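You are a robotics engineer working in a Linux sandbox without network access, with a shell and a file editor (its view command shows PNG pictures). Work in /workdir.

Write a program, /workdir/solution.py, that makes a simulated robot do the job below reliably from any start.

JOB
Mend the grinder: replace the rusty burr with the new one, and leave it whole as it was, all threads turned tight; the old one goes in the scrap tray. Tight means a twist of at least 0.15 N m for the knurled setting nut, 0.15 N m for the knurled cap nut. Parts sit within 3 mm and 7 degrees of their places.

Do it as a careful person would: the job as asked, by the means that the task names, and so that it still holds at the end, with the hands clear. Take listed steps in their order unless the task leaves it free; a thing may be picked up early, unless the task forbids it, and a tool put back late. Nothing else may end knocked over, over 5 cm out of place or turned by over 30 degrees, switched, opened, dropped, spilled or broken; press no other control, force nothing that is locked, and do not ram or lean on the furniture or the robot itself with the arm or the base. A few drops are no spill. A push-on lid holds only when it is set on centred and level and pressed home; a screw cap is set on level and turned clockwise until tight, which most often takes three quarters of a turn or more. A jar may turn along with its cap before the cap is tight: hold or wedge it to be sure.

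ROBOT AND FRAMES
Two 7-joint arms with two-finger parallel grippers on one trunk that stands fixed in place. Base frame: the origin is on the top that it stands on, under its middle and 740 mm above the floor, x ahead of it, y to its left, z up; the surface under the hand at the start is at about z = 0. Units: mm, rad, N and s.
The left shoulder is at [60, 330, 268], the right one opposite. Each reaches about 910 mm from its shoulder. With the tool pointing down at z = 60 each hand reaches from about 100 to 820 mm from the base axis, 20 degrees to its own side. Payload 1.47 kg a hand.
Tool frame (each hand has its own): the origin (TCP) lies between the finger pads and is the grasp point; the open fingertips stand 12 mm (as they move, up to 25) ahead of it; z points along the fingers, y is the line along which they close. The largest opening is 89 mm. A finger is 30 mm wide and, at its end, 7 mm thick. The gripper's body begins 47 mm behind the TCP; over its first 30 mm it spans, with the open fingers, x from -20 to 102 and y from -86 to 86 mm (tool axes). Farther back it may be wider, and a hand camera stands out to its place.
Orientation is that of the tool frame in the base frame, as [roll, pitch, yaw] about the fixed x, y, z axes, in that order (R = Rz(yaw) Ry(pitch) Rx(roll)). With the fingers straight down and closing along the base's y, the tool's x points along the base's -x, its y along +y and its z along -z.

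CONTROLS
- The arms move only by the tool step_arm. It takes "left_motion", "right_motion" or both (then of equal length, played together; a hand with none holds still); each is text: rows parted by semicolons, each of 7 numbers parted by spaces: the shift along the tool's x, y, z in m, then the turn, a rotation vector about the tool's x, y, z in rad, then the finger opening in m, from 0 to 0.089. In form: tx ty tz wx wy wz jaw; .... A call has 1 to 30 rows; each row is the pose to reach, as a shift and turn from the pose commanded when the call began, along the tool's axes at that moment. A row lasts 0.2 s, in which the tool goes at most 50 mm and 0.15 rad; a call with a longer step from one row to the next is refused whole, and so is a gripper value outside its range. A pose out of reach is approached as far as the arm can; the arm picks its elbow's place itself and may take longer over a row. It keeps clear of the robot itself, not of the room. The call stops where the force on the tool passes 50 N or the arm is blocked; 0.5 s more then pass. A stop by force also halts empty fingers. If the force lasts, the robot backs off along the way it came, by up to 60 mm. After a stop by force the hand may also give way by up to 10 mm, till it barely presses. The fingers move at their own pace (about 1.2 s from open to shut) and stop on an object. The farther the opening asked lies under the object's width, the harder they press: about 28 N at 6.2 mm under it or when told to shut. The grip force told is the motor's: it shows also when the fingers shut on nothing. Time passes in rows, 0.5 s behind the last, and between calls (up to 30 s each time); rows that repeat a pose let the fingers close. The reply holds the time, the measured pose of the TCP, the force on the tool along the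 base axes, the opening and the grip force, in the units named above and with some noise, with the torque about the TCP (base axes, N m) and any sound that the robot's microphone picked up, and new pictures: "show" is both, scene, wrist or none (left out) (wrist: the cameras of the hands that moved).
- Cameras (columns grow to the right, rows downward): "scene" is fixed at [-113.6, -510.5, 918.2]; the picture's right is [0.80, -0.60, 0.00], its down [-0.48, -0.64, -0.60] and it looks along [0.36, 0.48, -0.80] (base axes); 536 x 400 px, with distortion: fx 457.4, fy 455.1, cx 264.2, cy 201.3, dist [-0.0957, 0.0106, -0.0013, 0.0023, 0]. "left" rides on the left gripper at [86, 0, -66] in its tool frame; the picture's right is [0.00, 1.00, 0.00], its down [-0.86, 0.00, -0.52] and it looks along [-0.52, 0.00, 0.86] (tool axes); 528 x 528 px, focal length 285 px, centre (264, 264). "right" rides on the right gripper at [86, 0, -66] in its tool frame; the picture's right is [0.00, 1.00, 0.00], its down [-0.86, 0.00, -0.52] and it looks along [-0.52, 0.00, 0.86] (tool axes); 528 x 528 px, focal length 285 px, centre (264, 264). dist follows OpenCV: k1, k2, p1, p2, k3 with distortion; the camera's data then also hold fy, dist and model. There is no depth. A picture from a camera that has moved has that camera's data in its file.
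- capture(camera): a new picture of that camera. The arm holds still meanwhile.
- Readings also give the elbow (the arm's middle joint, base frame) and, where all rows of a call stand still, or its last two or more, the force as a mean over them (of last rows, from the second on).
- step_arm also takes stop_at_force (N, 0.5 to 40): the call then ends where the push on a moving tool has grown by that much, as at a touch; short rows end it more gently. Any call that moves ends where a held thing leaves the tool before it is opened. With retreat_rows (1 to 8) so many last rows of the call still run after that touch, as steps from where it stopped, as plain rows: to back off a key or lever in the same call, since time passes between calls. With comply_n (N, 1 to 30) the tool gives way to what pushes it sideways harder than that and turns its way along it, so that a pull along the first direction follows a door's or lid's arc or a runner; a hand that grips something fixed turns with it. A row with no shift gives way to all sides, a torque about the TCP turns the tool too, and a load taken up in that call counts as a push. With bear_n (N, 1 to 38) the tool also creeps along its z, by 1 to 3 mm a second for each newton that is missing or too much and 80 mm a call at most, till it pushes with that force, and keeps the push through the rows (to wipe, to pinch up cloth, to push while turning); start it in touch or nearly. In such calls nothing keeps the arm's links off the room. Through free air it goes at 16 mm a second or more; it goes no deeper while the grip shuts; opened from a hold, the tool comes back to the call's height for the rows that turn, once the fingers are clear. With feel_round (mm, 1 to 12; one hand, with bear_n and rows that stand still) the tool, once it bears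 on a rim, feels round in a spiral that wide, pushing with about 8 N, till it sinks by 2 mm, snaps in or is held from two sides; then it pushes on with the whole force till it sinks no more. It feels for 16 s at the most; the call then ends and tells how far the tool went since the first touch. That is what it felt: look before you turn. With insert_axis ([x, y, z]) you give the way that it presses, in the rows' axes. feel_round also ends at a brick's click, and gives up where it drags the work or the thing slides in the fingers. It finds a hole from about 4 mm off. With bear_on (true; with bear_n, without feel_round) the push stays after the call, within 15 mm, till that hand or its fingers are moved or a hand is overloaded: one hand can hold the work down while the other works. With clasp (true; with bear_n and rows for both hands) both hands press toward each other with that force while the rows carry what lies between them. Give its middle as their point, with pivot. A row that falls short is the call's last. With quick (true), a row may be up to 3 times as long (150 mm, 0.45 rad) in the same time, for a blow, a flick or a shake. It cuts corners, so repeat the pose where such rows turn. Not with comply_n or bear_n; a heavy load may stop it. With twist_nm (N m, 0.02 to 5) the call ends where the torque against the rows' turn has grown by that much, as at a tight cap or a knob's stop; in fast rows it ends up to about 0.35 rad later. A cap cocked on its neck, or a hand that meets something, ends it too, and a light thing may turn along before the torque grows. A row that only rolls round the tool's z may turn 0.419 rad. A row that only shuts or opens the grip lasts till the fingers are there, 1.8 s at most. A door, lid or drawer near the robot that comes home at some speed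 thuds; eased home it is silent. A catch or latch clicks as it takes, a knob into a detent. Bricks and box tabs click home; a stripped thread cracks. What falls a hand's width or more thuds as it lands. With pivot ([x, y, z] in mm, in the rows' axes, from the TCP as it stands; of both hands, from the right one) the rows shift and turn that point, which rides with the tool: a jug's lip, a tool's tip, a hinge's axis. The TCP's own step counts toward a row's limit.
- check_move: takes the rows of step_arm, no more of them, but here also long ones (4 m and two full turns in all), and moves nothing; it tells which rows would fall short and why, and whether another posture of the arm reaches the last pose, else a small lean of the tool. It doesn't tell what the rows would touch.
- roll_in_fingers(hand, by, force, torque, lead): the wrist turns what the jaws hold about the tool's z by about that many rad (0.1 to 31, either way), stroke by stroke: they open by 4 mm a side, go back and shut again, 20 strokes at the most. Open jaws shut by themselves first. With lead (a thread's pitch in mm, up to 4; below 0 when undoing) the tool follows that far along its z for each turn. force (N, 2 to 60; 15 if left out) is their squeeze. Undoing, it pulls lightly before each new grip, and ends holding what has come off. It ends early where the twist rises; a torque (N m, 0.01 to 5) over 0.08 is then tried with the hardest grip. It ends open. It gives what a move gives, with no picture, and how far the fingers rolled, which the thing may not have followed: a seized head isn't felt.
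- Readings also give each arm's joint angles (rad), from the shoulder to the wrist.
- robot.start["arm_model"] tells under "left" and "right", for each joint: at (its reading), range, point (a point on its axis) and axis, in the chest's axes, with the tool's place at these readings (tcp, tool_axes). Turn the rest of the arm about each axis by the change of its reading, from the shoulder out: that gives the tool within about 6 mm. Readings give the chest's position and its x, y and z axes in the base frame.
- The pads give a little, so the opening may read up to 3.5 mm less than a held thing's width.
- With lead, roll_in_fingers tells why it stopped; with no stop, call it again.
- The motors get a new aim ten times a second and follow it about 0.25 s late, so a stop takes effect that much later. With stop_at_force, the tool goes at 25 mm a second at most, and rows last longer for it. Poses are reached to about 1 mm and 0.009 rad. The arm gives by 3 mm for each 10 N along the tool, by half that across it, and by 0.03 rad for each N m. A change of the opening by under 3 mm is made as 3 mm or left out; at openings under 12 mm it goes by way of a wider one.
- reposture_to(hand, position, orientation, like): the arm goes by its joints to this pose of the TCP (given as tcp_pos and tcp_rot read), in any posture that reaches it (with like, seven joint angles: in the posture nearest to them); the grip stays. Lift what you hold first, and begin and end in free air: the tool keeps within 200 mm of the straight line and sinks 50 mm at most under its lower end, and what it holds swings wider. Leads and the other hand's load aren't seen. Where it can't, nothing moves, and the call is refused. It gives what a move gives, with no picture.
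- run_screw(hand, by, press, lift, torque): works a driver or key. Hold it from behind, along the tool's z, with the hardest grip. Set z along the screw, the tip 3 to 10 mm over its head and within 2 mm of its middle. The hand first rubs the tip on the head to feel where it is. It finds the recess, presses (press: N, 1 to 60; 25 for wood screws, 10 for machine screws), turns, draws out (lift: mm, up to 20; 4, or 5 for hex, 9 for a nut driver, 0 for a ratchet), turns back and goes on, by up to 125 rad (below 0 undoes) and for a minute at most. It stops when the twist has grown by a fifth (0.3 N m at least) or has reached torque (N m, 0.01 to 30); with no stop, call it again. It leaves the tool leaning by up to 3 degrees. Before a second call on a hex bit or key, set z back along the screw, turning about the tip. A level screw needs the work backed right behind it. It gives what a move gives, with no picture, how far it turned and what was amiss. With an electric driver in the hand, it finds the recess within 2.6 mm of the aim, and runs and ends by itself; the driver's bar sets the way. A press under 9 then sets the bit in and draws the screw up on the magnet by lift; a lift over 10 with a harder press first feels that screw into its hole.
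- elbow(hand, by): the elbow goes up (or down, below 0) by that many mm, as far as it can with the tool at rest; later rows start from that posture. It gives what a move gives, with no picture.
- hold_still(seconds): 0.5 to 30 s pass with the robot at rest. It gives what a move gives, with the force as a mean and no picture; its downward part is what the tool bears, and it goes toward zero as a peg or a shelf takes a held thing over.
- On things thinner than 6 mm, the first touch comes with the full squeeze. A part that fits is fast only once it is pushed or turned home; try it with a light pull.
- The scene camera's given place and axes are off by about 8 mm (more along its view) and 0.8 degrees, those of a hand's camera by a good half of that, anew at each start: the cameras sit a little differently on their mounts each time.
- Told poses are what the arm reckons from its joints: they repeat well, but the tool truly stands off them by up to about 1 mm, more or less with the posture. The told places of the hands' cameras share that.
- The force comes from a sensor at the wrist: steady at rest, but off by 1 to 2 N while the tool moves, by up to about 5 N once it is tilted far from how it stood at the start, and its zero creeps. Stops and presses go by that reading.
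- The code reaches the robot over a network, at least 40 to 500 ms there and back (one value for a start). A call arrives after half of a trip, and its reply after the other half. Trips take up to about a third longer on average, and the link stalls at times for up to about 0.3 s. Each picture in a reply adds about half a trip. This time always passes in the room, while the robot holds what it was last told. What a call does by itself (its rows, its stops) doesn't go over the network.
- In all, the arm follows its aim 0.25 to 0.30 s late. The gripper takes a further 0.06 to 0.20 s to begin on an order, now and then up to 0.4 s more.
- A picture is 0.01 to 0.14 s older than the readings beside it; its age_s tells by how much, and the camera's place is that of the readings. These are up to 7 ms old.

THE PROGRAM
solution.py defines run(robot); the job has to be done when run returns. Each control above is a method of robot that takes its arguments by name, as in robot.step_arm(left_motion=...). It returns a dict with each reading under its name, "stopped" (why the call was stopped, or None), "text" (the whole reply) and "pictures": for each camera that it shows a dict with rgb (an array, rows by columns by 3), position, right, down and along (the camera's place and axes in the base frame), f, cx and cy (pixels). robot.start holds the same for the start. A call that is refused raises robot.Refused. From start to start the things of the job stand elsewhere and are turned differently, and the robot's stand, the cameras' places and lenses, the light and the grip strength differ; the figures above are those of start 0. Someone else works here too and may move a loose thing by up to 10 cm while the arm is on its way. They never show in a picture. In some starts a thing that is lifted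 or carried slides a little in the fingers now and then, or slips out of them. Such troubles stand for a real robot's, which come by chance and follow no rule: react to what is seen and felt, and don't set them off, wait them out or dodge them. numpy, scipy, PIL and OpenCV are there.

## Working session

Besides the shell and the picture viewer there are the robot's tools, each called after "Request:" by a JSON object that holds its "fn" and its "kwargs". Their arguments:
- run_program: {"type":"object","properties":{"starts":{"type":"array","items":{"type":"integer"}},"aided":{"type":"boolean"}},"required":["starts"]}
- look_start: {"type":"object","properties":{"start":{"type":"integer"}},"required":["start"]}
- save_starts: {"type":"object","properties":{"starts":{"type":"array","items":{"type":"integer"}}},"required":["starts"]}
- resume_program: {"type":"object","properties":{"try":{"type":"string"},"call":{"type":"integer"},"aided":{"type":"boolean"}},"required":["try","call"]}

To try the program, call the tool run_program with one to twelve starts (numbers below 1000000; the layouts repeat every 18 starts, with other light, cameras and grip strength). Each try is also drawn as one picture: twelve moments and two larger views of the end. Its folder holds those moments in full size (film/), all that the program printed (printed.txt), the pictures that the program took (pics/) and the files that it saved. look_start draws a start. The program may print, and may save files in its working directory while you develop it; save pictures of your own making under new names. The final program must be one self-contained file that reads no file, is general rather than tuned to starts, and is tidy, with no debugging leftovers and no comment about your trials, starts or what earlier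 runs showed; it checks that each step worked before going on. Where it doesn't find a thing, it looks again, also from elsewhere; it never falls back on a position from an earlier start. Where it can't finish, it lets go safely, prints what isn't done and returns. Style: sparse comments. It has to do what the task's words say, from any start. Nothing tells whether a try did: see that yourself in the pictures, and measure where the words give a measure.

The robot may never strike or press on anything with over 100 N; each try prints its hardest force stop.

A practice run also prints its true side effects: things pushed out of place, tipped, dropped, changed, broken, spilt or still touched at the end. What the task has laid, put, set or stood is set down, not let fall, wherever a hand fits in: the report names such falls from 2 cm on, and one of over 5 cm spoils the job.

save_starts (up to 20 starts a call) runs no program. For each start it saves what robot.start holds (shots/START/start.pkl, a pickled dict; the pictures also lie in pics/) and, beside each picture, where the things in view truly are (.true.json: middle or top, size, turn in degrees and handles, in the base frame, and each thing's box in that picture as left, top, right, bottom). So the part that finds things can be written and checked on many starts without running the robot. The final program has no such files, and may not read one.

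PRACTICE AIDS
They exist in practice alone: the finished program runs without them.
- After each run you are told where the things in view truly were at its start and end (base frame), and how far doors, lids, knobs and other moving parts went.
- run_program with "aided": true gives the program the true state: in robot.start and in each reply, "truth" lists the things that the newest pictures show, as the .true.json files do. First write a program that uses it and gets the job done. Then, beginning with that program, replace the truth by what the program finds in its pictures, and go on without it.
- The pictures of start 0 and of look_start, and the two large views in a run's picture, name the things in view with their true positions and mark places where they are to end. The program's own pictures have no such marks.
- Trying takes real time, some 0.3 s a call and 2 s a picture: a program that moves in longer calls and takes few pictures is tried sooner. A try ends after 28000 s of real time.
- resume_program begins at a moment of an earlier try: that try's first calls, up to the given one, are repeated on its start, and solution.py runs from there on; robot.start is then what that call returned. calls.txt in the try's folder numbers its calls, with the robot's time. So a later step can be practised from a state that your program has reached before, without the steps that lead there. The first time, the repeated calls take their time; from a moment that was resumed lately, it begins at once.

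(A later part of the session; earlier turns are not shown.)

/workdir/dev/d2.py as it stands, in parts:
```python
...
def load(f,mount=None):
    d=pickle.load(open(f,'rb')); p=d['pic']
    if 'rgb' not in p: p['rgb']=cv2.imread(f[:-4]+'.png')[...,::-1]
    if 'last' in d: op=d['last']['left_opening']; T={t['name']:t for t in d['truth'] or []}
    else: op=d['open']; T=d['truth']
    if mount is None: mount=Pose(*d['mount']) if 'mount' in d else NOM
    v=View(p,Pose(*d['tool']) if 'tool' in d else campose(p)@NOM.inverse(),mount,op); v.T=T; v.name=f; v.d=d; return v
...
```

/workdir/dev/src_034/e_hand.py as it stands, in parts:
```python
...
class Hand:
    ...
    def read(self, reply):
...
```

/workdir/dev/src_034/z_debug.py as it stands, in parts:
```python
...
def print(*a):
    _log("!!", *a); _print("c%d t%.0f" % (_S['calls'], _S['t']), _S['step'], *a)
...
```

Request:
{"fn": "run_program", "kwargs": {"starts": [70,71,72,73,74,75,76,77,78,79,80,81]}}

```text
start 70: the program ran to its end; ended at 1134 s after 480 calls; force stops 0; side effects: none; picture: runs/034_start70/film.png
truly, at the start (base frame, mm): hand grinder middle [225.0, -205.0, 91.0], turned -65.0 degrees; new burr middle [265.0, -378.0, 23.0], turned -90.0 degrees; spacer sleeve middle [225.0, -205.0, 122.0], turned -65.0 degrees; brass hopper middle [225.0, -205.0, 114.0], turned -65.0 degrees; grinder crank middle [241.0, -239.0, 175.0], turned -65.0 degrees; knurled setting nut middle [225.0, -205.0, 152.0], turned -65.0 degrees; knurled cap nut middle [225.0, -205.0, 180.0], turned -65.0 degrees; rusty burr middle [225.0, -205.0, 97.0], turned -65.0 degrees; mill scrap top [245.0, 178.0, 4.0], turned -105.0 degrees; leaflet middle [521.0, -92.0, 133.0], turned -90.0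 degrees; leaflet middle [559.0, 152.0, 753.0], turned -90.0 degrees; checked napkin middle [498.0, -454.0, 22.0], its own corners [[587.0, -396.0, 1.0], [525.0, -505.0, 1.0], [519.0, -530.0, 1.0], [391.0, -335.0, 1.0]], 26% lying open; spares mat middle [265.0, -378.0, 3.0], turned -90.0 degrees
truly, at the end (base frame, mm): hand grinder middle [225.0, -205.0, 91.0], turned -65.0 degrees; new burr middle [225.0, -204.0, 97.0], turned 13.0 degrees; brass hopper middle [225.0, -205.0, 114.0], turned -66.0 degrees; grinder crank middle [240.0, -238.0, 175.0], turned -67.0 degrees; knurled setting nut middle [225.0, -205.0, 152.0], turned -92.0 degrees; knurled cap nut middle [225.0, -205.0, 180.0], turned -71.0 degrees; rusty burr middle [246.0, 178.0, 21.0], turned 132.0 degrees; mill scrap top [245.0, 178.0, 4.0], turned -105.0 degrees; spares mat middle [265.0, -378.0, 3.0], turned -90.0 degrees; checked napkin middle [498.0, -454.0, 22.0], its own corners [[587.0, -396.0, 1.0], [525.0, -505.0, 1.0], [519.0, -530.0, 1.0], [391.0, -335.0, 1.0]], 26% lying open
truly, parts that move: hand grinder drawer slides from 0 (shut) to 60 (open) mm: 0 at the start, 0 to 0 on the way, 0 at the end

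start 71: the program ran to its end; ended at 1071 s after 480 calls; force stops 0; side effects: none; picture: runs/034_start71/film.png
truly, at the start (base frame, mm): hand grinder middle [256.0, -217.0, 91.0], turned -17.0 degrees; new burr middle [215.0, -428.0, 23.0], turned -90.0 degrees; spacer sleeve middle [256.0, -217.0, 122.0], turned -17.0 degrees; brass hopper middle [256.0, -217.0, 114.0], turned -17.0 degrees; grinder crank middle [291.0, -228.0, 175.0], turned -17.0 degrees; knurled setting nut middle [256.0, -217.0, 152.0], turned -17.0 degrees; knurled cap nut middle [256.0, -217.0, 180.0], turned -17.0 degrees; rusty burr middle [256.0, -217.0, 97.0], turned -17.0 degrees; mill scrap top [199.0, 133.0, 4.0], turned -106.0 degrees; leaflet middle [509.0, 102.0, 753.0], turned -90.0 degrees; leaflet middle [490.0, -109.0, 133.0], turned -95.0 degrees; hand grinder drawer middle [251.0, -233.0, 28.0], slid to 0.0 (shut 0.0, open 60.0)
truly, at the end (base frame, mm): hand grinder middle [256.0, -217.0, 91.0], turned -17.0 degrees; new burr middle [255.0, -217.0, 97.0], turned 16.0 degrees; spacer sleeve middle [256.0, -217.0, 122.0], turned 126.0 degrees; brass hopper middle [255.0, -217.0, 114.0], turned -17.0 degrees; grinder crank middle [291.0, -226.0, 175.0], turned -16.0 degrees; knurled setting nut middle [256.0, -217.0, 152.0], turned -91.0 degrees; knurled cap nut middle [256.0, -217.0, 180.0], turned -17.0 degrees; rusty burr middle [199.0, 134.0, 21.0], turned -128.0 degrees; mill scrap top [199.0, 133.0, 4.0], turned -106.0 degrees; spares mat middle [215.0, -428.0, 3.0], turned -90.0 degrees; checked napkin middle [448.0, -504.0, 22.0], its own corners [[536.0, -447.0, 1.0], [475.0, -555.0, 1.0], [469.0, -580.0, 1.0], [341.0, -385.0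, 1.0]], 26% lying open; hand grinder drawer middle [251.0, -233.0, 28.0], slid to 0.0 (shut 0.0, open 60.0)
truly, parts that move: hand grinder drawer slides from 0 (shut) to 60 (open) mm: 0 at the start, 0 to 0 on the way, 0 at the end

start 72: the program ran to its end; ended at 1159 s after 479 calls; force stops 0; side effects: none; picture: runs/034_start72/film.png
truly, at the start (base frame, mm): hand grinder middle [170.0, -125.0, 91.0], turned -117.0 degrees; new burr middle [265.0, -378.0, 23.0], turned -90.0 degrees; spacer sleeve middle [170.0, -125.0, 122.0], turned -117.0 degrees; brass hopper middle [170.0, -125.0, 114.0], turned -117.0 degrees; grinder crank middle [153.0, -159.0, 175.0], turned -117.0 degrees; knurled setting nut middle [170.0, -125.0, 152.0], turned -117.0 degrees; knurled cap nut middle [170.0, -125.0, 180.0], turned -117.0 degrees; rusty burr middle [170.0, -125.0, 97.0], turned -117.0 degrees; mill scrap top [263.0, 219.0, 4.0], turned -103.0 degrees; leaflet middle [542.0, -86.0, 133.0], turned -92.0 degrees; leaflet middle [559.0, 152.0, 753.0], turned -90.0 degrees
truly, at the end (base frame, mm): hand grinder middle [170.0, -125.0, 91.0], turned -117.0 degrees; new burr middle [170.0, -125.0, 97.0], turned 15.0 degrees; spacer sleeve middle [170.0, -126.0, 122.0], turned -161.0 degrees; brass hopper middle [169.0, -126.0, 114.0], turned -117.0 degrees; grinder crank middle [155.0, -159.0, 175.0], turned -115.0 degrees; knurled setting nut middle [170.0, -125.0, 152.0], turned -66.0 degrees; knurled cap nut middle [170.0, -125.0, 180.0], turned -57.0 degrees; rusty burr middle [263.0, 221.0, 21.0], turned -97.0 degrees; mill scrap top [263.0, 219.0, 4.0], turned -103.0 degrees; spares mat middle [265.0, -378.0, 3.0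], turned -90.0 degrees; checked napkin middle [498.0, -454.0, 22.0], its own corners [[587.0, -396.0, 1.0], [525.0, -505.0, 1.0], [519.0, -530.0, 1.0], [391.0, -335.0, 1.0]], 26% lying open
truly, parts that move: hand grinder drawer slides from 0 (shut) to 60 (open) mm: 0 at the start, 0 to 0 on the way, 0 at the end
the setting nut has left the left hand

start 73: the program ran to its end; ended at 1834 s after 837 calls; force stops 0; side effects: none; picture: runs/034_start73/film.png
truly, at the start (base frame, mm): hand grinder middle [305.0, 129.0, 91.0], turned -125.0 degrees; new burr middle [315.0, -178.0, 23.0], turned -90.0 degrees; spacer sleeve middle [305.0, 129.0, 122.0], turned -125.0 degrees; brass hopper middle [305.0, 129.0, 114.0], turned -125.0 degrees; grinder crank middle [284.0, 98.0, 175.0], turned -125.0 degrees; knurled setting nut middle [305.0, 129.0, 152.0], turned -125.0 degrees; knurled cap nut middle [305.0, 129.0, 180.0], turned -125.0 degrees; rusty burr middle [305.0, 129.0, 97.0], turned -125.0 degrees; mill scrap top [306.0, 396.0, 4.0], turned -97.0 degrees; hand grinder drawer middle [292.0, 138.0, 28.0], slid to 0.0 (shut 0.0, open 60.0); scrap tray middle [306.0, 396.0, 15.0], turned -97.0 degrees; yellow t-shirt middle [563.0, 491.0, 32.0], its own corners (two of the hem, then the upper outer ends) [[484.0, 487.0, 1.0], [556.0, 495.0, 1.0], [612.0, 393.0, 1.0], [509.0, 568.0, 1.0]], the middle of its top edge [647.0, 469.0, 5.0], 21% lying open; leaflet middle [591.0, 112.0, 133.0], turned -94.0 degrees
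truly, at the end (base frame, mm): hand grinder middle [305.0, 129.0, 91.0], turned -125.0 degrees; new burr middle [306.0, 128.0, 97.0], turned -1.0 degrees; spacer sleeve middle [306.0, 129.0, 122.0], turned -12.0 degrees; brass hopper middle [306.0, 129.0, 114.0], turned -125.0 degrees; grinder crank middle [205.0, -17.0, 18.0], turned -97.0 degrees; knurled setting nut middle [410.0, 239.0, 6.0], turned 145.0 degrees; knurled cap nut middle [390.0, -20.0, 10.0], turned -121.0 degrees; rusty burr middle [305.0, 396.0, 21.0], turned -85.0 degrees; mill scrap top [306.0, 397.0, 4.0], turned -97.0 degrees; scrap tray middle [306.0, 397.0, 15.0], turned -97.0 degrees
truly, parts that move: hand grinder drawer slides from 0 (shut) to 60 (open) mm: 0 at the start, 0 to 0 on the way, 0 at the end
the setting nut has left the left hand
the spacer sleeve has left the left hand
the hopper did not sit well in the fingers
the hopper has left the left hand
the thread of the setting nut did not catch
the thread of the setting nut did not catch
the setting nut has left the left hand
the thread of the setting nut did not catch
the setting nut has left the left hand
the setting nut has left the right hand
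the thread of the setting nut did not catch
the right arm fell short
the thread of the setting nut did not catch
the thread of the setting nut did not catch
the setting nut has left the left hand
the thread of the setting nut did not catch
Not done: put on the setting nut, put on the crank, put on the cap nut, line up the crank, tighten the cap nut

start 74: the program ran to its end; ended at 1143 s after 497 calls; force stops 0; side effects: none; picture: runs/034_start74/film.png
truly, at the start (base frame, mm): hand grinder middle [179.0, -140.0, 91.0], turned -138.0 degrees; new burr middle [265.0, -378.0, 23.0], turned -90.0 degrees; brass hopper middle [179.0, -140.0, 114.0], turned -138.0 degrees; grinder crank middle [151.0, -165.0, 175.0], turned -138.0 degrees; knurled setting nut middle [179.0, -140.0, 152.0], turned -138.0 degrees; knurled cap nut middle [179.0, -140.0, 180.0], turned -138.0 degrees; rusty burr middle [179.0, -140.0, 97.0], turned -138.0 degrees; mill scrap top [248.0, 197.0, 4.0], turned -73.0 degrees; leaflet middle [545.0, -70.0, 133.0], turned -90.0 degrees; hand grinder drawer middle [167.0, -127.0, 28.0], slid to -0.0 (shut 0.0, open 60.0); checked napkin middle [498.0, -454.0, 22.0], its own corners [[587.0, -396.0, 1.0], [525.0, -505.0, 1.0], [519.0, -530.0, 1.0], [391.0, -335.0, 1.0]], 26% lying open; spares mat middle [265.0, -378.0, 3.0], turned -90.0 degrees; scrap tray middle [248.0, 197.0, 15.0], turned -73.0 degrees
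truly, at the end (base frame, mm): hand grinder middle [179.0, -140.0, 91.0], turned -138.0 degrees; new burr middle [179.0, -140.0, 97.0], turned 64.0 degrees; spacer sleeve middle [179.0, -140.0, 122.0], turned -167.0 degrees; brass hopper middle [179.0, -141.0, 114.0], turned -139.0 degrees; grinder crank middle [152.0, -165.0, 175.0], turned -137.0 degrees; knurled setting nut middle [179.0, -140.0, 152.0], turned -154.0 degrees; knurled cap nut middle [179.0, -140.0, 180.0], turned -89.0 degrees; rusty burr middle [249.0, 197.0, 21.0], turned -104.0 degrees; mill scrap top [248.0, 197.0, 4.0], turned -73.0 degrees; spares mat middle [265.0, -378.0, 3.0], turned -90.0 degrees; checked napkin middle [498.0, -454.0, 22.0], its own corners [[587.0, -396.0, 1.0], [525.0, -505.0, 1.0], [519.0, -530.0, 1.0], [391.0, -335.0, 1.0]], 26% lying open
truly, parts that move: hand grinder drawer slides from 0 (shut) to 60 (open) mm: -0 at the start, -0 to -0 on the way, 0 at the end

start 75: the program ran to its end; ended at 1324 s after 619 calls; force stops 0; side effects: none; picture: runs/034_start75/film.png
truly, at the start (base frame, mm): hand grinder middle [200.0, -172.0, 91.0], turned -32.0 degrees; new burr middle [265.0, -378.0, 23.0], turned -90.0 degrees; spacer sleeve middle [200.0, -172.0, 122.0], turned -32.0 degrees; brass hopper middle [200.0, -172.0, 114.0], turned -32.0 degrees; grinder crank middle [231.0, -192.0, 175.0], turned -32.0 degrees; knurled setting nut middle [200.0, -172.0, 152.0], turned -32.0 degrees; knurled cap nut middle [200.0, -172.0, 180.0], turned -32.0 degrees; rusty burr middle [200.0, -172.0, 97.0], turned -32.0 degrees; mill scrap top [263.0, 185.0, 4.0], turned -74.0 degrees; leaflet middle [559.0, 152.0, 753.0], turned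 -90.0 degrees; leaflet middle [553.0, -61.0, 133.0], turned -88.0 degrees; hand grinder drawer middle [191.0, -187.0, 28.0], slid to -0.0 (shut 0.0, open 60.0); spares mat middle [265.0, -378.0, 3.0], turned -90.0 degrees
truly, at the end (base frame, mm): hand grinder middle [200.0, -173.0, 91.0], turned -32.0 degrees; new burr middle [200.0, -172.0, 97.0], turned 54.0 degrees; spacer sleeve middle [199.0, -173.0, 122.0], turned -56.0 degrees; brass hopper middle [199.0, -173.0, 114.0], turned -32.0 degrees; grinder crank middle [231.0, -191.0, 175.0], turned -31.0 degrees; knurled setting nut middle [200.0, -173.0, 152.0], turned -6.0 degrees; knurled cap nut middle [200.0, -173.0, 180.0], turned -136.0 degrees; rusty burr middle [263.0, 185.0, 21.0], turned -14.0 degrees; mill scrap top [263.0, 185.0, 4.0], turned -74.0 degrees; spares mat middle [265.0, -378.0, 3.0], turned -90.0 degrees; checked napkin middle [498.0, -454.0, 22.0], its own corners [[587.0, -396.0, 1.0], [525.0, -505.0, 1.0], [519.0, -530.0, 1.0], [391.0, -335.0, 1.0]], 26% lying open
truly, parts that move: hand grinder drawer slides from 0 (shut) to 60 (open) mm: -0 at the start, -0 to -0 on the way, 0 at the end
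the cap nut has left the left hand
the setting nut has left the left hand
the setting nut has left the left hand
the cap nut did not go over the shaft

start 76: the program ran to its end; ended at 1162 s after 449 calls; force stops 0; side effects: none; picture: runs/034_start76/film.png
truly, at the start (base frame, mm): hand grinder middle [200.0, 82.0, 91.0], turned -110.0 degrees; new burr middle [265.0, -178.0, 23.0], turned -90.0 degrees; spacer sleeve middle [200.0, 82.0, 122.0], turned -110.0 degrees; brass hopper middle [200.0, 82.0, 114.0], turned -110.0 degrees; grinder crank middle [187.0, 47.0, 175.0], turned -110.0 degrees; knurled setting nut middle [200.0, 82.0, 152.0], turned -110.0 degrees; knurled cap nut middle [200.0, 82.0, 180.0], turned -110.0 degrees; rusty burr middle [200.0, 82.0, 97.0], turned -110.0 degrees; mill scrap top [237.0, 390.0, 4.0], turned -77.0 degrees; leaflet middle [534.0, 105.0, 133.0], turned -86.0 degrees; yellow t-shirt middle [513.0, 491.0, 32.0], its own corners (two of the hem, then the upper outer ends) [[434.0, 487.0, 1.0], [506.0, 495.0, 1.0], [562.0, 393.0, 1.0], [458.0, 568.0, 1.0]], the middle of its top edge [597.0, 469.0, 5.0], 21% lying open; scrap tray middle [237.0, 390.0, 15.0], turned -77.0 degrees; spares mat middle [265.0, -178.0, 3.0], turned -90.0 degrees
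truly, at the end (base frame, mm): hand grinder middle [199.0, 82.0, 91.0], turned -110.0 degrees; new burr middle [200.0, 82.0, 97.0], turned 31.0 degrees; spacer sleeve middle [199.0, 81.0, 122.0], turned -100.0 degrees; brass hopper middle [199.0, 81.0, 114.0], turned -110.0 degrees; grinder crank middle [188.0, 47.0, 175.0], turned -109.0 degrees; knurled setting nut middle [199.0, 82.0, 152.0], turned 30.0 degrees; knurled cap nut middle [199.0, 82.0, 180.0], turned 20.0 degrees; rusty burr middle [237.0, 390.0, 21.0], turned -58.0 degrees; mill scrap top [237.0, 390.0, 4.0], turned -77.0 degrees; scrap tray middle [237.0, 390.0, 15.0], turned -77.0 degrees; yellow t-shirt middle [513.0, 491.0, 32.0], its own corners (two of the hem, then the upper outer ends) [[434.0, 487.0, 1.0], [506.0, 495.0, 1.0], [562.0, 393.0, 1.0], [458.0, 568.0, 1.0]], the middle of its top edge [597.0, 469.0, 5.0], 21% lying open
truly, parts that move: hand grinder drawer slides from 0 (shut) to 60 (open) mm: 0 at the start, 0 to 0 on the way, 0 at the end

start 77: the program ran to its end; ended at 1187 s after 443 calls; force stops 0; side effects: none; picture: runs/034_start77/film.png
truly, at the start (base frame, mm): hand grinder middle [352.0, 159.0, 91.0], turned -72.0 degrees; new burr middle [265.0, -178.0, 23.0], turned -90.0 degrees; spacer sleeve middle [352.0, 159.0, 122.0], turned -72.0 degrees; brass hopper middle [352.0, 159.0, 114.0], turned -72.0 degrees; grinder crank middle [364.0, 124.0, 175.0], turned -72.0 degrees; knurled setting nut middle [352.0, 159.0, 152.0], turned -72.0 degrees; knurled cap nut middle [352.0, 159.0, 180.0], turned -72.0 degrees; rusty burr middle [352.0, 159.0, 97.0], turned -72.0 degrees; mill scrap top [256.0, 375.0, 4.0], turned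 -71.0 degrees; leaflet middle [548.0, 82.0, 133.0], turned -88.0 degrees; scrap tray middle [256.0, 375.0, 15.0], turned -71.0 degrees; hand grinder drawer middle [336.0, 154.0, 28.0], slid to 0.0 (shut 0.0, open 60.0); yellow t-shirt middle [513.0, 491.0, 32.0], its own corners (two of the hem, then the upper outer ends) [[434.0, 487.0, 1.0], [506.0, 495.0, 1.0], [562.0, 393.0, 1.0], [459.0, 568.0, 1.0]], the middle of its top edge [597.0, 469.0, 5.0], 21% lying open
truly, at the end (base frame, mm): hand grinder middle [353.0, 159.0, 91.0], turned -72.0 degrees; new burr middle [353.0, 160.0, 97.0], turned 108.0 degrees; spacer sleeve middle [353.0, 160.0, 122.0], turned -98.0 degrees; brass hopper middle [353.0, 158.0, 114.0], turned -72.0 degrees; grinder crank middle [366.0, 125.0, 175.0], turned -70.0 degrees; knurled setting nut middle [353.0, 159.0, 152.0], turned -173.0 degrees; knurled cap nut middle [353.0, 159.0, 180.0], turned 167.0 degrees; rusty burr middle [256.0, 374.0, 21.0], turned -15.0 degrees; mill scrap top [256.0, 375.0, 4.0], turned -71.0 degrees; scrap tray middle [256.0, 375.0, 15.0], turned -71.0 degrees; yellow t-shirt middle [513.0, 491.0, 32.0], its own corners (two of the hem, then the upper outer ends) [[434.0, 487.0, 1.0], [506.0, 495.0, 1.0], [562.0, 393.0, 1.0], [459.0, 568.0, 1.0]], the middle of its top edge [597.0, 469.0, 5.0], 21% lying open
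truly, parts that move: hand grinder drawer slides from 0 (shut) to 60 (open) mm: 0 at the start, 0 to 0 on the way, 0 at the end

start 78: the program ran to its end; ended at 956 s after 439 calls; force stops 0; side effects: none; picture: runs/034_start78/film.png
truly, at the start (base frame, mm): hand grinder middle [178.0, -128.0, 91.0], turned -111.0 degrees; new burr middle [265.0, -378.0, 23.0], turned -90.0 degrees; spacer sleeve middle [178.0, -128.0, 122.0], turned -111.0 degrees; brass hopper middle [178.0, -128.0, 114.0], turned -111.0 degrees; grinder crank middle [165.0, -163.0, 175.0], turned -111.0 degrees; knurled setting nut middle [178.0, -128.0, 152.0], turned -111.0 degrees; knurled cap nut middle [178.0, -128.0, 180.0], turned -111.0 degrees; rusty burr middle [178.0, -128.0, 97.0], turned -111.0 degrees; mill scrap top [262.0, 208.0, 4.0], turned -95.0 degrees; leaflet middle [559.0, 152.0, 753.0], turned -90.0 degrees; leaflet middle [526.0, -75.0, 133.0], turned -92.0 degrees
truly, at the end (base frame, mm): hand grinder middle [178.0, -128.0, 91.0], turned -111.0 degrees; new burr middle [179.0, -128.0, 97.0], turned 100.0 degrees; spacer sleeve middle [179.0, -128.0, 122.0], turned -144.0 degrees; brass hopper middle [179.0, -128.0, 114.0], turned -111.0 degrees; grinder crank middle [166.0, -163.0, 175.0], turned -110.0 degrees; knurled setting nut middle [178.0, -128.0, 152.0], turned -134.0 degrees; knurled cap nut middle [178.0, -128.0, 180.0], turned -54.0 degrees; rusty burr middle [262.0, 208.0, 21.0], turned -67.0 degrees; mill scrap top [262.0, 208.0, 4.0], turned -95.0 degrees; spares mat middle [265.0, -378.0, 3.0], turned -90.0 degrees; checked napkin middle [498.0, -454.0, 22.0], its own corners [[587.0, -396.0, 1.0], [525.0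, -505.0, 1.0], [519.0, -530.0, 1.0], [391.0, -335.0, 1.0]], 26% lying open
truly, parts that move: hand grinder drawer slides from 0 (shut) to 60 (open) mm: 0 at the start, 0 to 0 on the way, 0 at the end

start 79: the program ran to its end; ended at 1003 s after 445 calls; force stops 0; side effects: none; picture: runs/034_start79/film.png
truly, at the start (base frame, mm): hand grinder middle [261.0, 95.0, 91.0], turned -66.0 degrees; new burr middle [265.0, -178.0, 23.0], turned -90.0 degrees; spacer sleeve middle [261.0, 95.0, 122.0], turned -66.0 degrees; brass hopper middle [261.0, 95.0, 114.0], turned -66.0 degrees; grinder crank middle [276.0, 61.0, 175.0], turned -66.0 degrees; knurled setting nut middle [261.0, 95.0, 152.0], turned -66.0 degrees; knurled cap nut middle [261.0, 95.0, 180.0], turned -66.0 degrees; rusty burr middle [261.0, 95.0, 97.0], turned -66.0 degrees; mill scrap top [261.0, 378.0, 4.0], turned -88.0 degrees; leaflet middle [521.0, 82.0, 133.0], turned -94.0 degrees; hand grinder drawer middle [245.0, 88.0, 28.0], slid to -0.0 (shut 0.0, open 60.0); spares mat middle [265.0, -178.0, 3.0], turned -90.0 degrees; scrap tray middle [261.0, 378.0, 15.0], turned -88.0 degrees; checked napkin middle [498.0, -254.0, 22.0], its own corners [[587.0, -197.0, 1.0], [525.0, -305.0, 1.0], [519.0, -330.0, 1.0], [391.0, -135.0, 1.0]], 26% lying open
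truly, at the end (base frame, mm): hand grinder middle [261.0, 95.0, 91.0], turned -66.0 degrees; new burr middle [261.0, 95.0, 97.0], turned -57.0 degrees; spacer sleeve middle [262.0, 95.0, 122.0], turned -52.0 degrees; brass hopper middle [262.0, 95.0, 114.0], turned -65.0 degrees; grinder crank middle [277.0, 62.0, 175.0], turned -65.0 degrees; knurled setting nut middle [261.0, 95.0, 152.0], turned 92.0 degrees; knurled cap nut middle [261.0, 95.0, 180.0], turned 112.0 degrees; rusty burr middle [262.0, 378.0, 21.0], turned 26.0 degrees; mill scrap top [261.0, 378.0, 4.0], turned -88.0 degrees; scrap tray middle [261.0, 378.0, 15.0], turned -88.0 degrees; yellow t-shirt middle [513.0, 491.0, 32.0], its own corners (two of the hem, then the upper outer ends) [[434.0, 487.0, 1.0], [506.0, 495.0, 1.0], [562.0, 393.0, 1.0], [459.0, 568.0, 1.0]], the middle of its top edge [597.0, 469.0, 5.0], 21% lying open
truly, parts that move: hand grinder drawer slides from 0 (shut) to 60 (open) mm: -0 at the start, -0 to -0 on the way, 0 at the end

start 80: the program ran to its end; ended at 1165 s after 455 calls; force stops 0; side effects: none; picture: runs/034_start80/film.png
truly, at the start (base frame, mm): hand grinder middle [194.0, -77.0, 91.0], turned -84.0 degrees; new burr middle [215.0, -428.0, 23.0], turned -90.0 degrees; spacer sleeve middle [194.0, -77.0, 122.0], turned -84.0 degrees; brass hopper middle [194.0, -77.0, 114.0], turned -84.0 degrees; grinder crank middle [198.0, -115.0, 175.0], turned -84.0 degrees; knurled setting nut middle [194.0, -77.0, 152.0], turned -84.0 degrees; knurled cap nut middle [194.0, -77.0, 180.0], turned -84.0 degrees; rusty burr middle [194.0, -77.0, 97.0], turned -84.0 degrees; mill scrap top [207.0, 147.0, 4.0], turned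 -98.0 degrees; leaflet middle [509.0, 102.0, 753.0], turned -90.0 degrees; scrap tray middle [207.0, 147.0, 15.0], turned -98.0 degrees; hand grinder drawer middle [177.0, -79.0, 28.0], slid to 0.0 (shut 0.0, open 60.0); leaflet middle [495.0, -148.0, 133.0], turned -92.0 degrees; yellow t-shirt middle [463.0, 241.0, 32.0], its own corners (two of the hem, then the upper outer ends) [[384.0, 237.0, 1.0], [456.0, 245.0, 1.0], [512.0, 143.0, 1.0], [408.0, 318.0, 1.0]], the middle of its top edge [547.0, 219.0, 5.0], 21% lying open
truly, at the end (base frame, mm): hand grinder middle [194.0, -78.0, 91.0], turned -84.0 degrees; new burr middle [195.0, -77.0, 97.0], turned -81.0 degrees; brass hopper middle [194.0, -79.0, 114.0], turned -84.0 degrees; grinder crank middle [199.0, -114.0, 175.0], turned -83.0 degrees; knurled setting nut middle [194.0, -78.0, 152.0], turned -106.0 degrees; knurled cap nut middle [194.0, -78.0, 180.0], turned -69.0 degrees; rusty burr middle [207.0, 146.0, 21.0], turned 14.0 degrees; mill scrap top [207.0, 147.0, 4.0], turned -98.0 degrees; spares mat middle [215.0, -428.0, 3.0], turned -90.0 degrees; checked napkin middle [448.0, -504.0, 22.0], its own corners [[536.0, -447.0, 1.0], [475.0, -555.0, 1.0], [469.0, -580.0, 1.0], [341.0, -385.0, 1.0]], 26% lying open
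truly, parts that move: hand grinder drawer slides from 0 (shut) to 60 (open) mm: 0 at the start, 0 to 0 on the way, 0 at the end

start 81: the program ran to its end; ended at 1680 s after 728 calls; force stops 0; side effects: none; picture: runs/034_start81/film.png
truly, at the start (base frame, mm): hand grinder middle [215.0, 86.0, 91.0], turned -161.0 degrees; new burr middle [265.0, -178.0, 23.0], turned -90.0 degrees; spacer sleeve middle [215.0, 86.0, 122.0], turned -161.0 degrees; brass hopper middle [215.0, 86.0, 114.0], turned -161.0 degrees; grinder crank middle [180.0, 73.0, 175.0], turned -161.0 degrees; knurled setting nut middle [215.0, 86.0, 152.0], turned -161.0 degrees; knurled cap nut middle [215.0, 86.0, 180.0], turned -161.0 degrees; rusty burr middle [215.0, 86.0, 97.0], turned -161.0 degrees; mill scrap top [264.0, 429.0, 4.0], turned -91.0 degrees; scrap tray middle [264.0, 429.0, 15.0], turned -91.0 degrees; yellow t-shirt middle [513.0, 491.0, 32.0], its own corners (two of the hem, then the upper outer ends) [[434.0, 487.0, 1.0], [506.0, 495.0, 1.0], [562.0, 393.0, 1.0], [458.0, 568.0, 1.0]], the middle of its top edge [597.0, 469.0, 5.0], 21% lying open; leaflet middle [520.0, 109.0, 133.0], turned -95.0 degrees; hand grinder drawer middle [210.0, 102.0, 28.0], slid to 0.0 (shut 0.0, open 60.0)
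truly, at the end (base frame, mm): hand grinder middle [216.0, 85.0, 91.0], turned -161.0 degrees; new burr middle [216.0, 85.0, 97.0], turned 124.0 degrees; spacer sleeve middle [216.0, 85.0, 122.0], turned 168.0 degrees; brass hopper middle [216.0, 85.0, 114.0], turned -161.0 degrees; grinder crank middle [182.0, 72.0, 175.0], turned -160.0 degrees; knurled setting nut middle [216.0, 85.0, 152.0], turned 40.0 degrees; knurled cap nut middle [216.0, 85.0, 180.0], turned 121.0 degrees; rusty burr middle [265.0, 427.0, 21.0], turned -121.0 degrees; scrap tray middle [264.0, 429.0, 15.0], turned -91.0 degrees; yellow t-shirt middle [513.0, 491.0, 32.0], its own corners (two of the hem, then the upper outer ends) [[434.0, 487.0, 1.0], [506.0, 495.0, 1.0], [562.0, 393.0, 1.0], [458.0, 568.0, 1.0]], the middle of its top edge [597.0, 469.0, 5.0], 21% lying open
truly, parts that move: hand grinder drawer slides from 0 (shut) to 60 (open) mm: 0 at the start, 0 to 0 on the way, 0 at the end
the cap nut has left the left hand
the setting nut has left the left hand
the hopper is not turned as it was
the setting nut has left the left hand
the setting nut binds before it is down
the crank has left the left hand
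```

```bash
cd /workdir; ls runs/034_start73 runs/034_start73/pics | head -30; ls runs/034_start73/pics | wc -l; sed -n 1,6p runs/034_start73/calls.txt | cut -c1-250; cat runs/034_start73/printed.txt; grep -n "left the tool" runs/034_start7[235]/calls.txt runs/034_start81/calls.txt | cut -c1-250
```

```text
runs/034_start73:
calls.txt
film
film.png
pics
printed.txt
solution.py

runs/034_start73/pics:
000_left.json
000_left.png
000_right.json
000_right.png
000_scene.json
000_scene.png
009_left.json
009_left.png
010_right.json
010_right.png
018_left.json
018_left.png
023_left.json
023_left.png
027_left.json
027_left.png
033_left.json
033_left.png
038_left.json
038_left.png
093_left.json
212
1 0.9 s step_arm
2 3.2 s step_arm
3 6.1 s step_arm
4 7.1 s step_arm
5 9.4 s step_arm
6 12.3 s step_arm
the setting nut has left the left hand
the spacer sleeve has left the left hand
the hopper did not sit well in the fingers
the hopper has left the left hand
the thread of the setting nut did not catch
the thread of the setting nut did not catch
the setting nut has left the left hand
the thread of the setting nut did not catch
the setting nut has left the left hand
the setting nut has left the right hand
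the thread of the setting nut did not catch
the right arm fell short
the thread of the setting nut did not catch
the thread of the setting nut did not catch
the setting nut has left the left hand
the thread of the setting nut did not catch
Not done: put on the setting nut, put on the crank, put on the cap nut, line up the crank, tighten the cap nut
```

View /workdir/runs/034_start73/film.png

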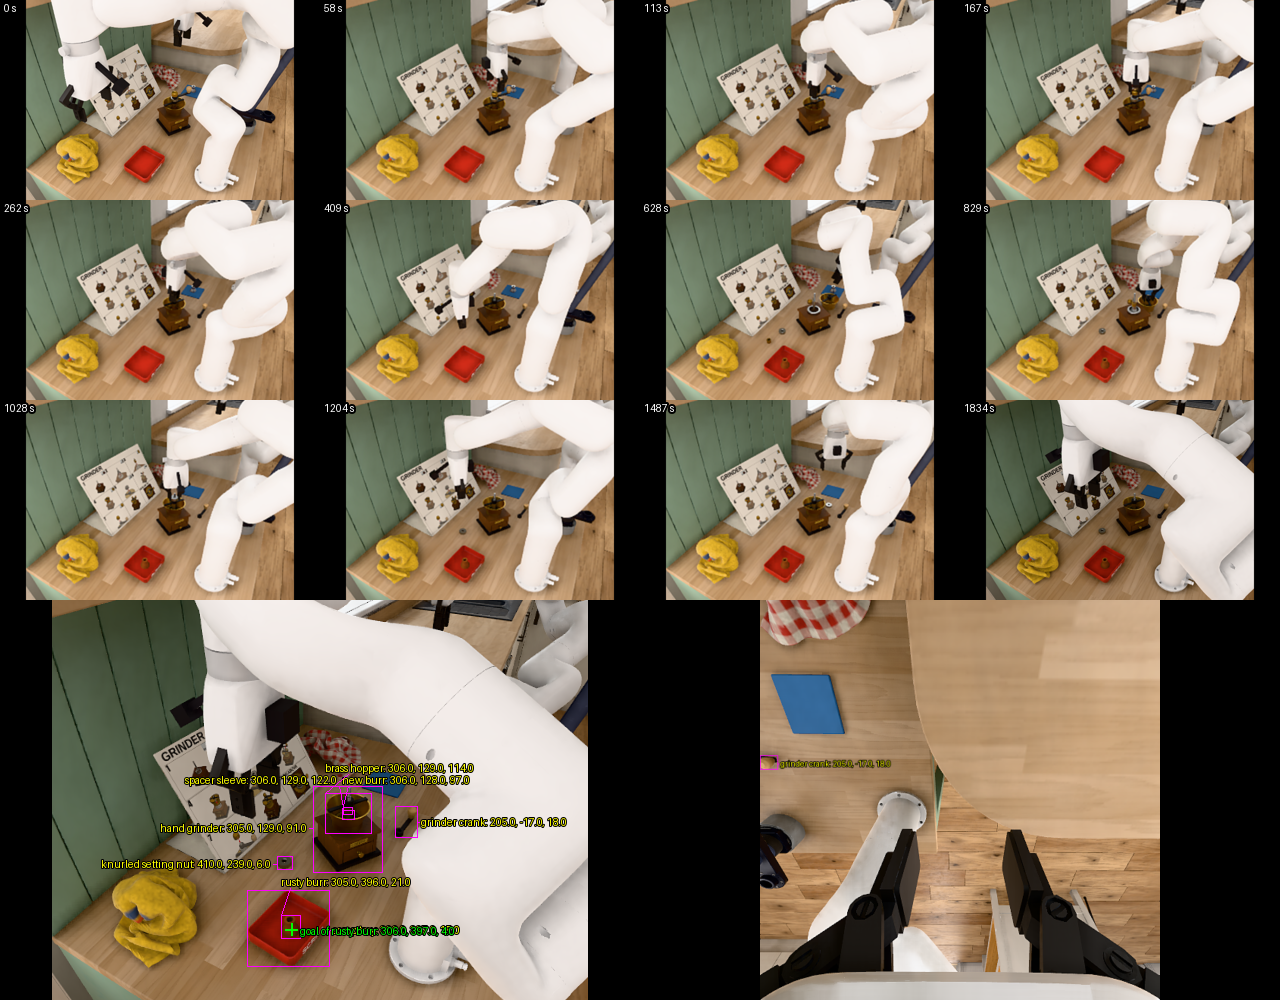

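```bash
cd /workdir && python3 - <<'P'
import json,glob,numpy as np
T={int(l.split()[0]):l.split()[1] for l in open('runs/034_start73/calls.txt')}
NOMp=np.array([86.5,0,-66.2]); NR=np.c_[[0,1,0],[-0.8558,0,-0.5173],[-0.5173,0,0.8558]]
out=[]
for f in sorted(glob.glob('runs/034_start73/pics/*.json')):
    if '000_' in f: continue
    d=json.load(open(f)); R=np.c_[d['right'],d['down'],d['along']]@NR.T; p=np.array(d['position'])-R@NOMp
    out.append('%s %s'%(f.split('/')[-1][:-5].replace('_left','l').replace('_right','r'),tuple(int(x) for x in p.round())))
print('; '.join(out)); print(len(T)); print(open('runs/034_start73/calls.txt').read().split('\n')[7:14])
P
cat dev/x12.py; grep -h "upended\|misses" src/*.py
```

```text
009l (308, 231, 350); 010r (312, -230, 350); 018l (333, 172, 300); 023l (304, 134, 250); 027l (303, 133, 235); 033l (304, 130, 271); 038l (305, 129, 234); 093l (388, -19, 70); 099l (389, -19, 76); 104l (304, 129, 236); 115l (209, 21, 70); 122l (209, 28, 75); 126l (304, 131, 234); 176l (409, 241, 234); 182l (422, 232, 81); 189l (422, 233, 121); 197l (422, 232, 73); 204l (409, 240, 70); 211l (408, 240, 76); 217l (304, 130, 235); 228l (289, -38, 120); 235l (289, -39, 126); 241l (304, 130, 235); 255l (429, 320, 234); 260l (430, 319, 87); 267l (430, 320, 86); 275l (430, 319, 74); 282l (429, 321, 70); 288l (428, 321, 77); 293l (312, 122, 232); 302l (353, 410, 260); 307l (315, 396, 91); 314l (335, 397, 93); 319l (311, -180, 149); 326l (304, -183, 96); 335l (308, 119, 252); 341l (308, 119, 238); 348l (430, 320, 74); 355l (303, 131, 236); 361l (304, 132, 233); 370l (289, -40, 123); 373l (289, -40, 234); 378l (334, 4, 139); 384l (334, 3, 139); 391l (334, 4, 123); 400l (305, 130, 284); 408l (291, -23, 121); 414l (297, -31, 125); 417l (288, -20, 123); 427l (289, -20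, 234); 431l (292, 0, 138); 438l (292, 0, 138); 445l (291, 0, 123); 453l (305, 130, 285); 459l (305, 130, 233); 465l (409, 241, 73); 472l (305, 130, 233); 488l (408, 240, 69); 494l (408, 240, 75); 497l (409, 240, 72); 506l (304, 130, 234); 522l (409, 241, 69); 528l (408, 239, 78); 544l (407, 239, 234); 548l (406, 239, 81); 555l (406, 240, 81); 562l (406, 239, 72); 572l (305, 130, 234); 587l (409, 241, 69); 599r (350, 105, 300); 603r (307, 125, 249); 607r (307, 125, 234); 612r (250, 240, 234); 617r (409, 242, 81); 624r (410, 242, 81); 632r (408, 241, 75); 645r (291, -40, 233); 649r (291, -42, 80); 656r (291, -42, 80); 664r (290, -42, 72); 671r (307, 128, 233); 686r (290, -41, 68); 692r (291, -41, 75); 729l (288, -39, 234); 733l (288, -39, 80); 740l (288, -39, 81); 762l (409, 206, 234); 768l (409, 181, 82); 774l (409, 182, 172); 781l (409, 181, 72); 788l (305, 129, 233); 803l (409, 240, 69); 809l (408, 240, 80); 814l (408, 240, 72); 823l (305, 130, 234); 839l (409, 240, 70); 846l (409, 240, 234); 850l (406, 242, 82); 858l (406, 243, 81); 865l (406, 242, 73); 874l (305, 129, 234); 888l (409, 241, 70); 894l (409, 240, 76)
837
['8 20.9 s capture', '9 33.0 s elbow', '10 35.7 s step_arm', '11 37.0 s reposture_to', '12 39.1 s step_arm', '13 39.2 s capture', '14 41.2 s step_arm']
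_CAP=900
def _fling(self,part):
    _S['step']='fling '+part.name
    if _F['done']: return self.park(self.take(part))
    hand=self.take(part); self.rise(hand)
    goal=self.parking(hand,hand.pose_for(np.zeros(3),0.0),np.arange(-2.0,2.1,0.5))
    a=_rng.uniform(0,2*PI); d=np.array([math.cos(a),math.sin(a),0])
    hand.travel(hand.high(Pose(goal.p-110*d*(1 if (goal.p-110*d)[0]<400 and (goal.p-110*d)[0]>160 else 0),goal.R)))
    rows=hand.rows(hand.line(hand.pose,Pose(hand.pose.p+150*d*(1 if 140<(hand.pose.p+150*d)[0]<430 else 0.1),hand.pose.R),step=25))
    hand.part=None; rows=[(a,b,j if k<1 else part.width+8) for k,(a,b,j) in enumerate(rows+rows[-1:]*2)]
    hand.send(rows); part.pose,part.lost=upright(at(hand.held.p,0)),True; _F['done']=True
    _log('DROP',part.name,1,part.pose.p,'x'); self.park(self.take(part))
_F={}
def _run(robot):
    global _rng
    seed=int(robot.start['pictures']['left']['rgb'].sum()); _rng=np.random.default_rng(seed)
    job=Repair(robot); nut=job.parts[3]
    def fling(part):
        _fling(job,part); _F['done']=False
    def flip(part):
        _S['step']='flip'
        if not _F.get('flipped'): part.pose=part.upended(part.pose); _F['flipped']=1
        job.park(job.take(part))
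    _F['done']=False
    job.plan=job.plan[:2]+[(fling,job.crank)]*2+[job.plan[2],(flip,nut),(job.put_on,nut)]
    try: job.run()
    except Setback: pass
    _print([(s.__name__,p.name) for s,p in job.plan[:1]])
    misses: int = 0         # how often it has failed to go on the shaft
    def upended(self, pose):
            pose = part.upended(pose)       # its two sides look alike
            if part.pitch and part.misses > 1:
                part.pose, part.misses = part.upended(part.pose), 0     # a nut goes on one way up only
        part.misses += 1
                    part.misses += 1
```

```bash
cd /workdir && python3 - <<'P'
import glob
caps=[l.split()[0] for l in open('runs/034_start73/calls.txt') if 'capture' in l]
pics=[f.split('/')[-1][:3] for f in sorted(glob.glob('runs/034_start73/pics/*.json')) if '000_' not in f]
print(len(caps),len(pics)); print(' '.join(f'{p}:{c}' for p,c in zip(pics,caps) if int(p)>440))
P
sed -n '470,500p' runs/034_start73/calls.txt | tr '\n' ';'
cat > solution.py <<'P'
def run(robot):
    for r in (robot.start, robot.capture(camera="left")):
        for t in r.get("truth") or []:
            if "setting" in t["name"]:
                print({k: v for k, v in t.items() if k != "box"})
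P
```

```text
103 103
445:393 453:401 459:406 465:412 472:419 488:434 494:440 497:443 506:452 522:467 528:473 544:488 548:492 555:499 562:506 572:515 587:530 599:541 603:545 607:549 612:554 617:559 624:566 632:573 645:586 649:590 656:597 664:604 671:611 686:626 692:632 729:667 733:671 740:678 762:700 768:705 774:711 781:718 788:725 803:740 809:746 814:750 823:759 839:775 846:782 850:786 858:793 865:800 874:809 888:823 894:829
470 1060.8 s step_arm;471 1062.5 s step_arm;472 1063.8 s step_arm;473 1064.0 s capture;474 1065.0 s check_move;475 1068.5 s step_arm;476 1073.2 s step_arm;477 1077.3 s step_arm;478 1078.8 s step_arm;479 1081.2 s step_arm;480 1083.1 s step_arm;481 1084.2 s step_arm;482 1084.7 s check_move;483 1085.5 s step_arm;484 1090.2 s step_arm;485 1094.3 s step_arm;486 1094.5 s check_move;487 1100.5 s step_arm;488 1100.6 s capture;489 1104.0 s check_move;490 1108.8 s step_arm;491 1111.9 s step_arm;492 1112.1 s capture;493 1112.5 s check_move;494 1114.0 s step_arm;495 1115.5 s step_arm;496 1116.9 s step_arm;497 1121.6 s step_arm;498 1124.7 s step_arm;499 1124.9 s capture;500 1126.8 s check_move;
```

Request:
{"fn": "resume_program", "kwargs": {"try": "034_start73", "call": 412, "aided": true}}

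```text
start 73: the program ran to its end; ended at 947 s after 1 calls; force stops 0; side effects: none; picture: runs/035_start73/film.png
truly, at the start (base frame, mm): hand grinder middle [305.0, 129.0, 91.0], turned -125.0 degrees; new burr middle [315.0, -178.0, 23.0], turned -90.0 degrees; spacer sleeve middle [305.0, 129.0, 122.0], turned -125.0 degrees; brass hopper middle [305.0, 129.0, 114.0], turned -125.0 degrees; grinder crank middle [284.0, 98.0, 175.0], turned -125.0 degrees; knurled setting nut middle [305.0, 129.0, 152.0], turned -125.0 degrees; knurled cap nut middle [305.0, 129.0, 180.0], turned -125.0 degrees; rusty burr middle [305.0, 129.0, 97.0], turned -125.0 degrees; mill scrap top [306.0, 396.0, 4.0], turned -97.0 degrees; hand grinder drawer middle [292.0, 138.0, 28.0], slid to 0.0 (shut 0.0, open 60.0); scrap tray middle [306.0, 396.0, 15.0], turned -97.0 degrees; yellow t-shirt middle [563.0, 491.0, 32.0], its own corners (two of the hem, then the upper outer ends) [[484.0, 487.0, 1.0], [556.0, 495.0, 1.0], [612.0, 393.0, 1.0], [509.0, 568.0, 1.0]], the middle of its top edge [647.0, 469.0, 5.0], 21% lying open; leaflet middle [591.0, 112.0, 133.0], turned -94.0 degrees
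truly, at the end (base frame, mm): 
truly, parts that move: hand grinder drawer slides from 0 (shut) to 60 (open) mm: 0 at the start, 0 to 0 on the way, 0 at the end
```

Request:
{"fn": "resume_program", "kwargs": {"try": "034_start73", "call": 506, "aided": true}}

```text
start 73: the program ran to its end; ended at 1144 s after 1 calls; force stops 0; side effects: none; picture: runs/036_start73/film.png
truly, at the start (base frame, mm): hand grinder middle [305.0, 129.0, 91.0], turned -125.0 degrees; new burr middle [315.0, -178.0, 23.0], turned -90.0 degrees; spacer sleeve middle [305.0, 129.0, 122.0], turned -125.0 degrees; brass hopper middle [305.0, 129.0, 114.0], turned -125.0 degrees; grinder crank middle [284.0, 98.0, 175.0], turned -125.0 degrees; knurled setting nut middle [305.0, 129.0, 152.0], turned -125.0 degrees; knurled cap nut middle [305.0, 129.0, 180.0], turned -125.0 degrees; rusty burr middle [305.0, 129.0, 97.0], turned -125.0 degrees; mill scrap top [306.0, 396.0, 4.0], turned -97.0 degrees; hand grinder drawer middle [292.0, 138.0, 28.0], slid to 0.0 (shut 0.0, open 60.0); scrap tray middle [306.0, 396.0, 15.0], turned -97.0 degrees; yellow t-shirt middle [563.0, 491.0, 32.0], its own corners (two of the hem, then the upper outer ends) [[484.0, 487.0, 1.0], [556.0, 495.0, 1.0], [612.0, 393.0, 1.0], [509.0, 568.0, 1.0]], the middle of its top edge [647.0, 469.0, 5.0], 21% lying open; leaflet middle [591.0, 112.0, 133.0], turned -94.0 degrees
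truly, at the end (base frame, mm): hand grinder middle [305.0, 129.0, 91.0], turned -125.0 degrees; new burr middle [306.0, 128.0, 97.0], turned -1.0 degrees; spacer sleeve middle [306.0, 129.0, 122.0], turned -12.0 degrees; brass hopper middle [306.0, 129.0, 114.0], turned -125.0 degrees; grinder crank middle [205.0, -17.0, 18.0], turned -97.0 degrees; knurled setting nut middle [199.0, 235.0, 16.0], turned 11.0 degrees; rusty burr middle [305.0, 396.0, 21.0], turned -85.0 degrees; mill scrap top [306.0, 397.0, 4.0], turned -97.0 degrees; hand grinder drawer middle [292.0, 138.0, 28.0], slid to 0.0 (shut 0.0, open 60.0); leaflet middle [591.0, 112.0, 133.0], turned -94.0 degrees; scrap tray middle [306.0, 397.0, 15.0], turned -97.0 degrees; yellow t-shirt middle [563.0, 491.0, 32.0], its own corners (two of the hem, then the upper outer ends) [[484.0, 487.0, 1.0], [556.0, 495.0, 1.0], [612.0, 393.0, 1.0], [509.0, 568.0, 1.0]], the middle of its top edge [647.0, 469.0, 5.0], 21% lying open
truly, parts that move: hand grinder drawer slides from 0 (shut) to 60 (open) mm: 0 at the start, 0 to 0 on the way, 0 at the end
{'name': 'knurled setting nut', 'centre': [199.0, 235.0, 16.0], 'size': [32.0, 32.0, 11.0], 'yaw': 11.0, 'tilt': 90, 'foot_top_z': [-1.0, 33.0]}
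{'name': 'knurled setting nut', 'centre': [199.0, 235.0, 16.0], 'size': [32.0, 32.0, 11.0], 'yaw': 11.0, 'tilt': 90, 'foot_top_z': [-1.0, 33.0]}
```

Request:
{"fn": "resume_program", "kwargs": {"try": "034_start73", "call": 718, "aided": true}}

```text
start 73: the program ran to its end; ended at 1587 s after 1 calls; force stops 0; side effects: none; picture: runs/037_start73/film.png
truly, at the start (base frame, mm): hand grinder middle [305.0, 129.0, 91.0], turned -125.0 degrees; new burr middle [315.0, -178.0, 23.0], turned -90.0 degrees; spacer sleeve middle [305.0, 129.0, 122.0], turned -125.0 degrees; brass hopper middle [305.0, 129.0, 114.0], turned -125.0 degrees; grinder crank middle [284.0, 98.0, 175.0], turned -125.0 degrees; knurled setting nut middle [305.0, 129.0, 152.0], turned -125.0 degrees; knurled cap nut middle [305.0, 129.0, 180.0], turned -125.0 degrees; rusty burr middle [305.0, 129.0, 97.0], turned -125.0 degrees; mill scrap top [306.0, 396.0, 4.0], turned -97.0 degrees; hand grinder drawer middle [292.0, 138.0, 28.0], slid to 0.0 (shut 0.0, open 60.0); scrap tray middle [306.0, 396.0, 15.0], turned -97.0 degrees; yellow t-shirt middle [563.0, 491.0, 32.0], its own corners (two of the hem, then the upper outer ends) [[484.0, 487.0, 1.0], [556.0, 495.0, 1.0], [612.0, 393.0, 1.0], [509.0, 568.0, 1.0]], the middle of its top edge [647.0, 469.0, 5.0], 21% lying open; leaflet middle [591.0, 112.0, 133.0], turned -94.0 degrees
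truly, at the end (base frame, mm): hand grinder middle [305.0, 129.0, 91.0], turned -125.0 degrees; new burr middle [306.0, 128.0, 97.0], turned -1.0 degrees; spacer sleeve middle [306.0, 129.0, 122.0], turned -12.0 degrees; brass hopper middle [306.0, 129.0, 114.0], turned -125.0 degrees; grinder crank middle [205.0, -17.0, 18.0], turned -97.0 degrees; knurled setting nut middle [199.0, 235.0, 16.0], turned 11.0 degrees; knurled cap nut middle [390.0, -20.0, 10.0], turned -121.0 degrees; rusty burr middle [305.0, 396.0, 21.0], turned -85.0 degrees; mill scrap top [306.0, 397.0, 4.0], turned -97.0 degrees; hand grinder drawer middle [292.0, 138.0, 28.0], slid to 0.0 (shut 0.0, open 60.0); leaflet middle [591.0, 112.0, 133.0], turned -94.0 degrees; scrap tray middle [306.0, 397.0, 15.0], turned -97.0 degrees; yellow t-shirt middle [563.0, 491.0, 32.0], its own corners (two of the hem, then the upper outer ends) [[484.0, 487.0, 1.0], [556.0, 495.0, 1.0], [612.0, 393.0, 1.0], [509.0, 568.0, 1.0]], the middle of its top edge [647.0, 469.0, 5.0], 21% lying open; spares mat middle [315.0, -178.0, 3.0], turned -90.0 degrees
truly, parts that move: hand grinder drawer slides from 0 (shut) to 60 (open) mm: 0 at the start, 0 to 0 on the way, 0 at the end
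{'name': 'knurled setting nut', 'centre': [199.0, 235.0, 16.0], 'size': [32.0, 32.0, 11.0], 'yaw': 11.0, 'tilt': 90, 'foot_top_z': [-1.0, 33.0]}
{'name': 'knurled setting nut', 'centre': [199.0, 235.0, 16.0], 'size': [32.0, 32.0, 11.0], 'yaw': 11.0, 'tilt': 90, 'foot_top_z': [-1.0, 33.0]}
```

```bash
cd /workdir && cp dev/final_034.py solution.py
```

```text
(no output)
```

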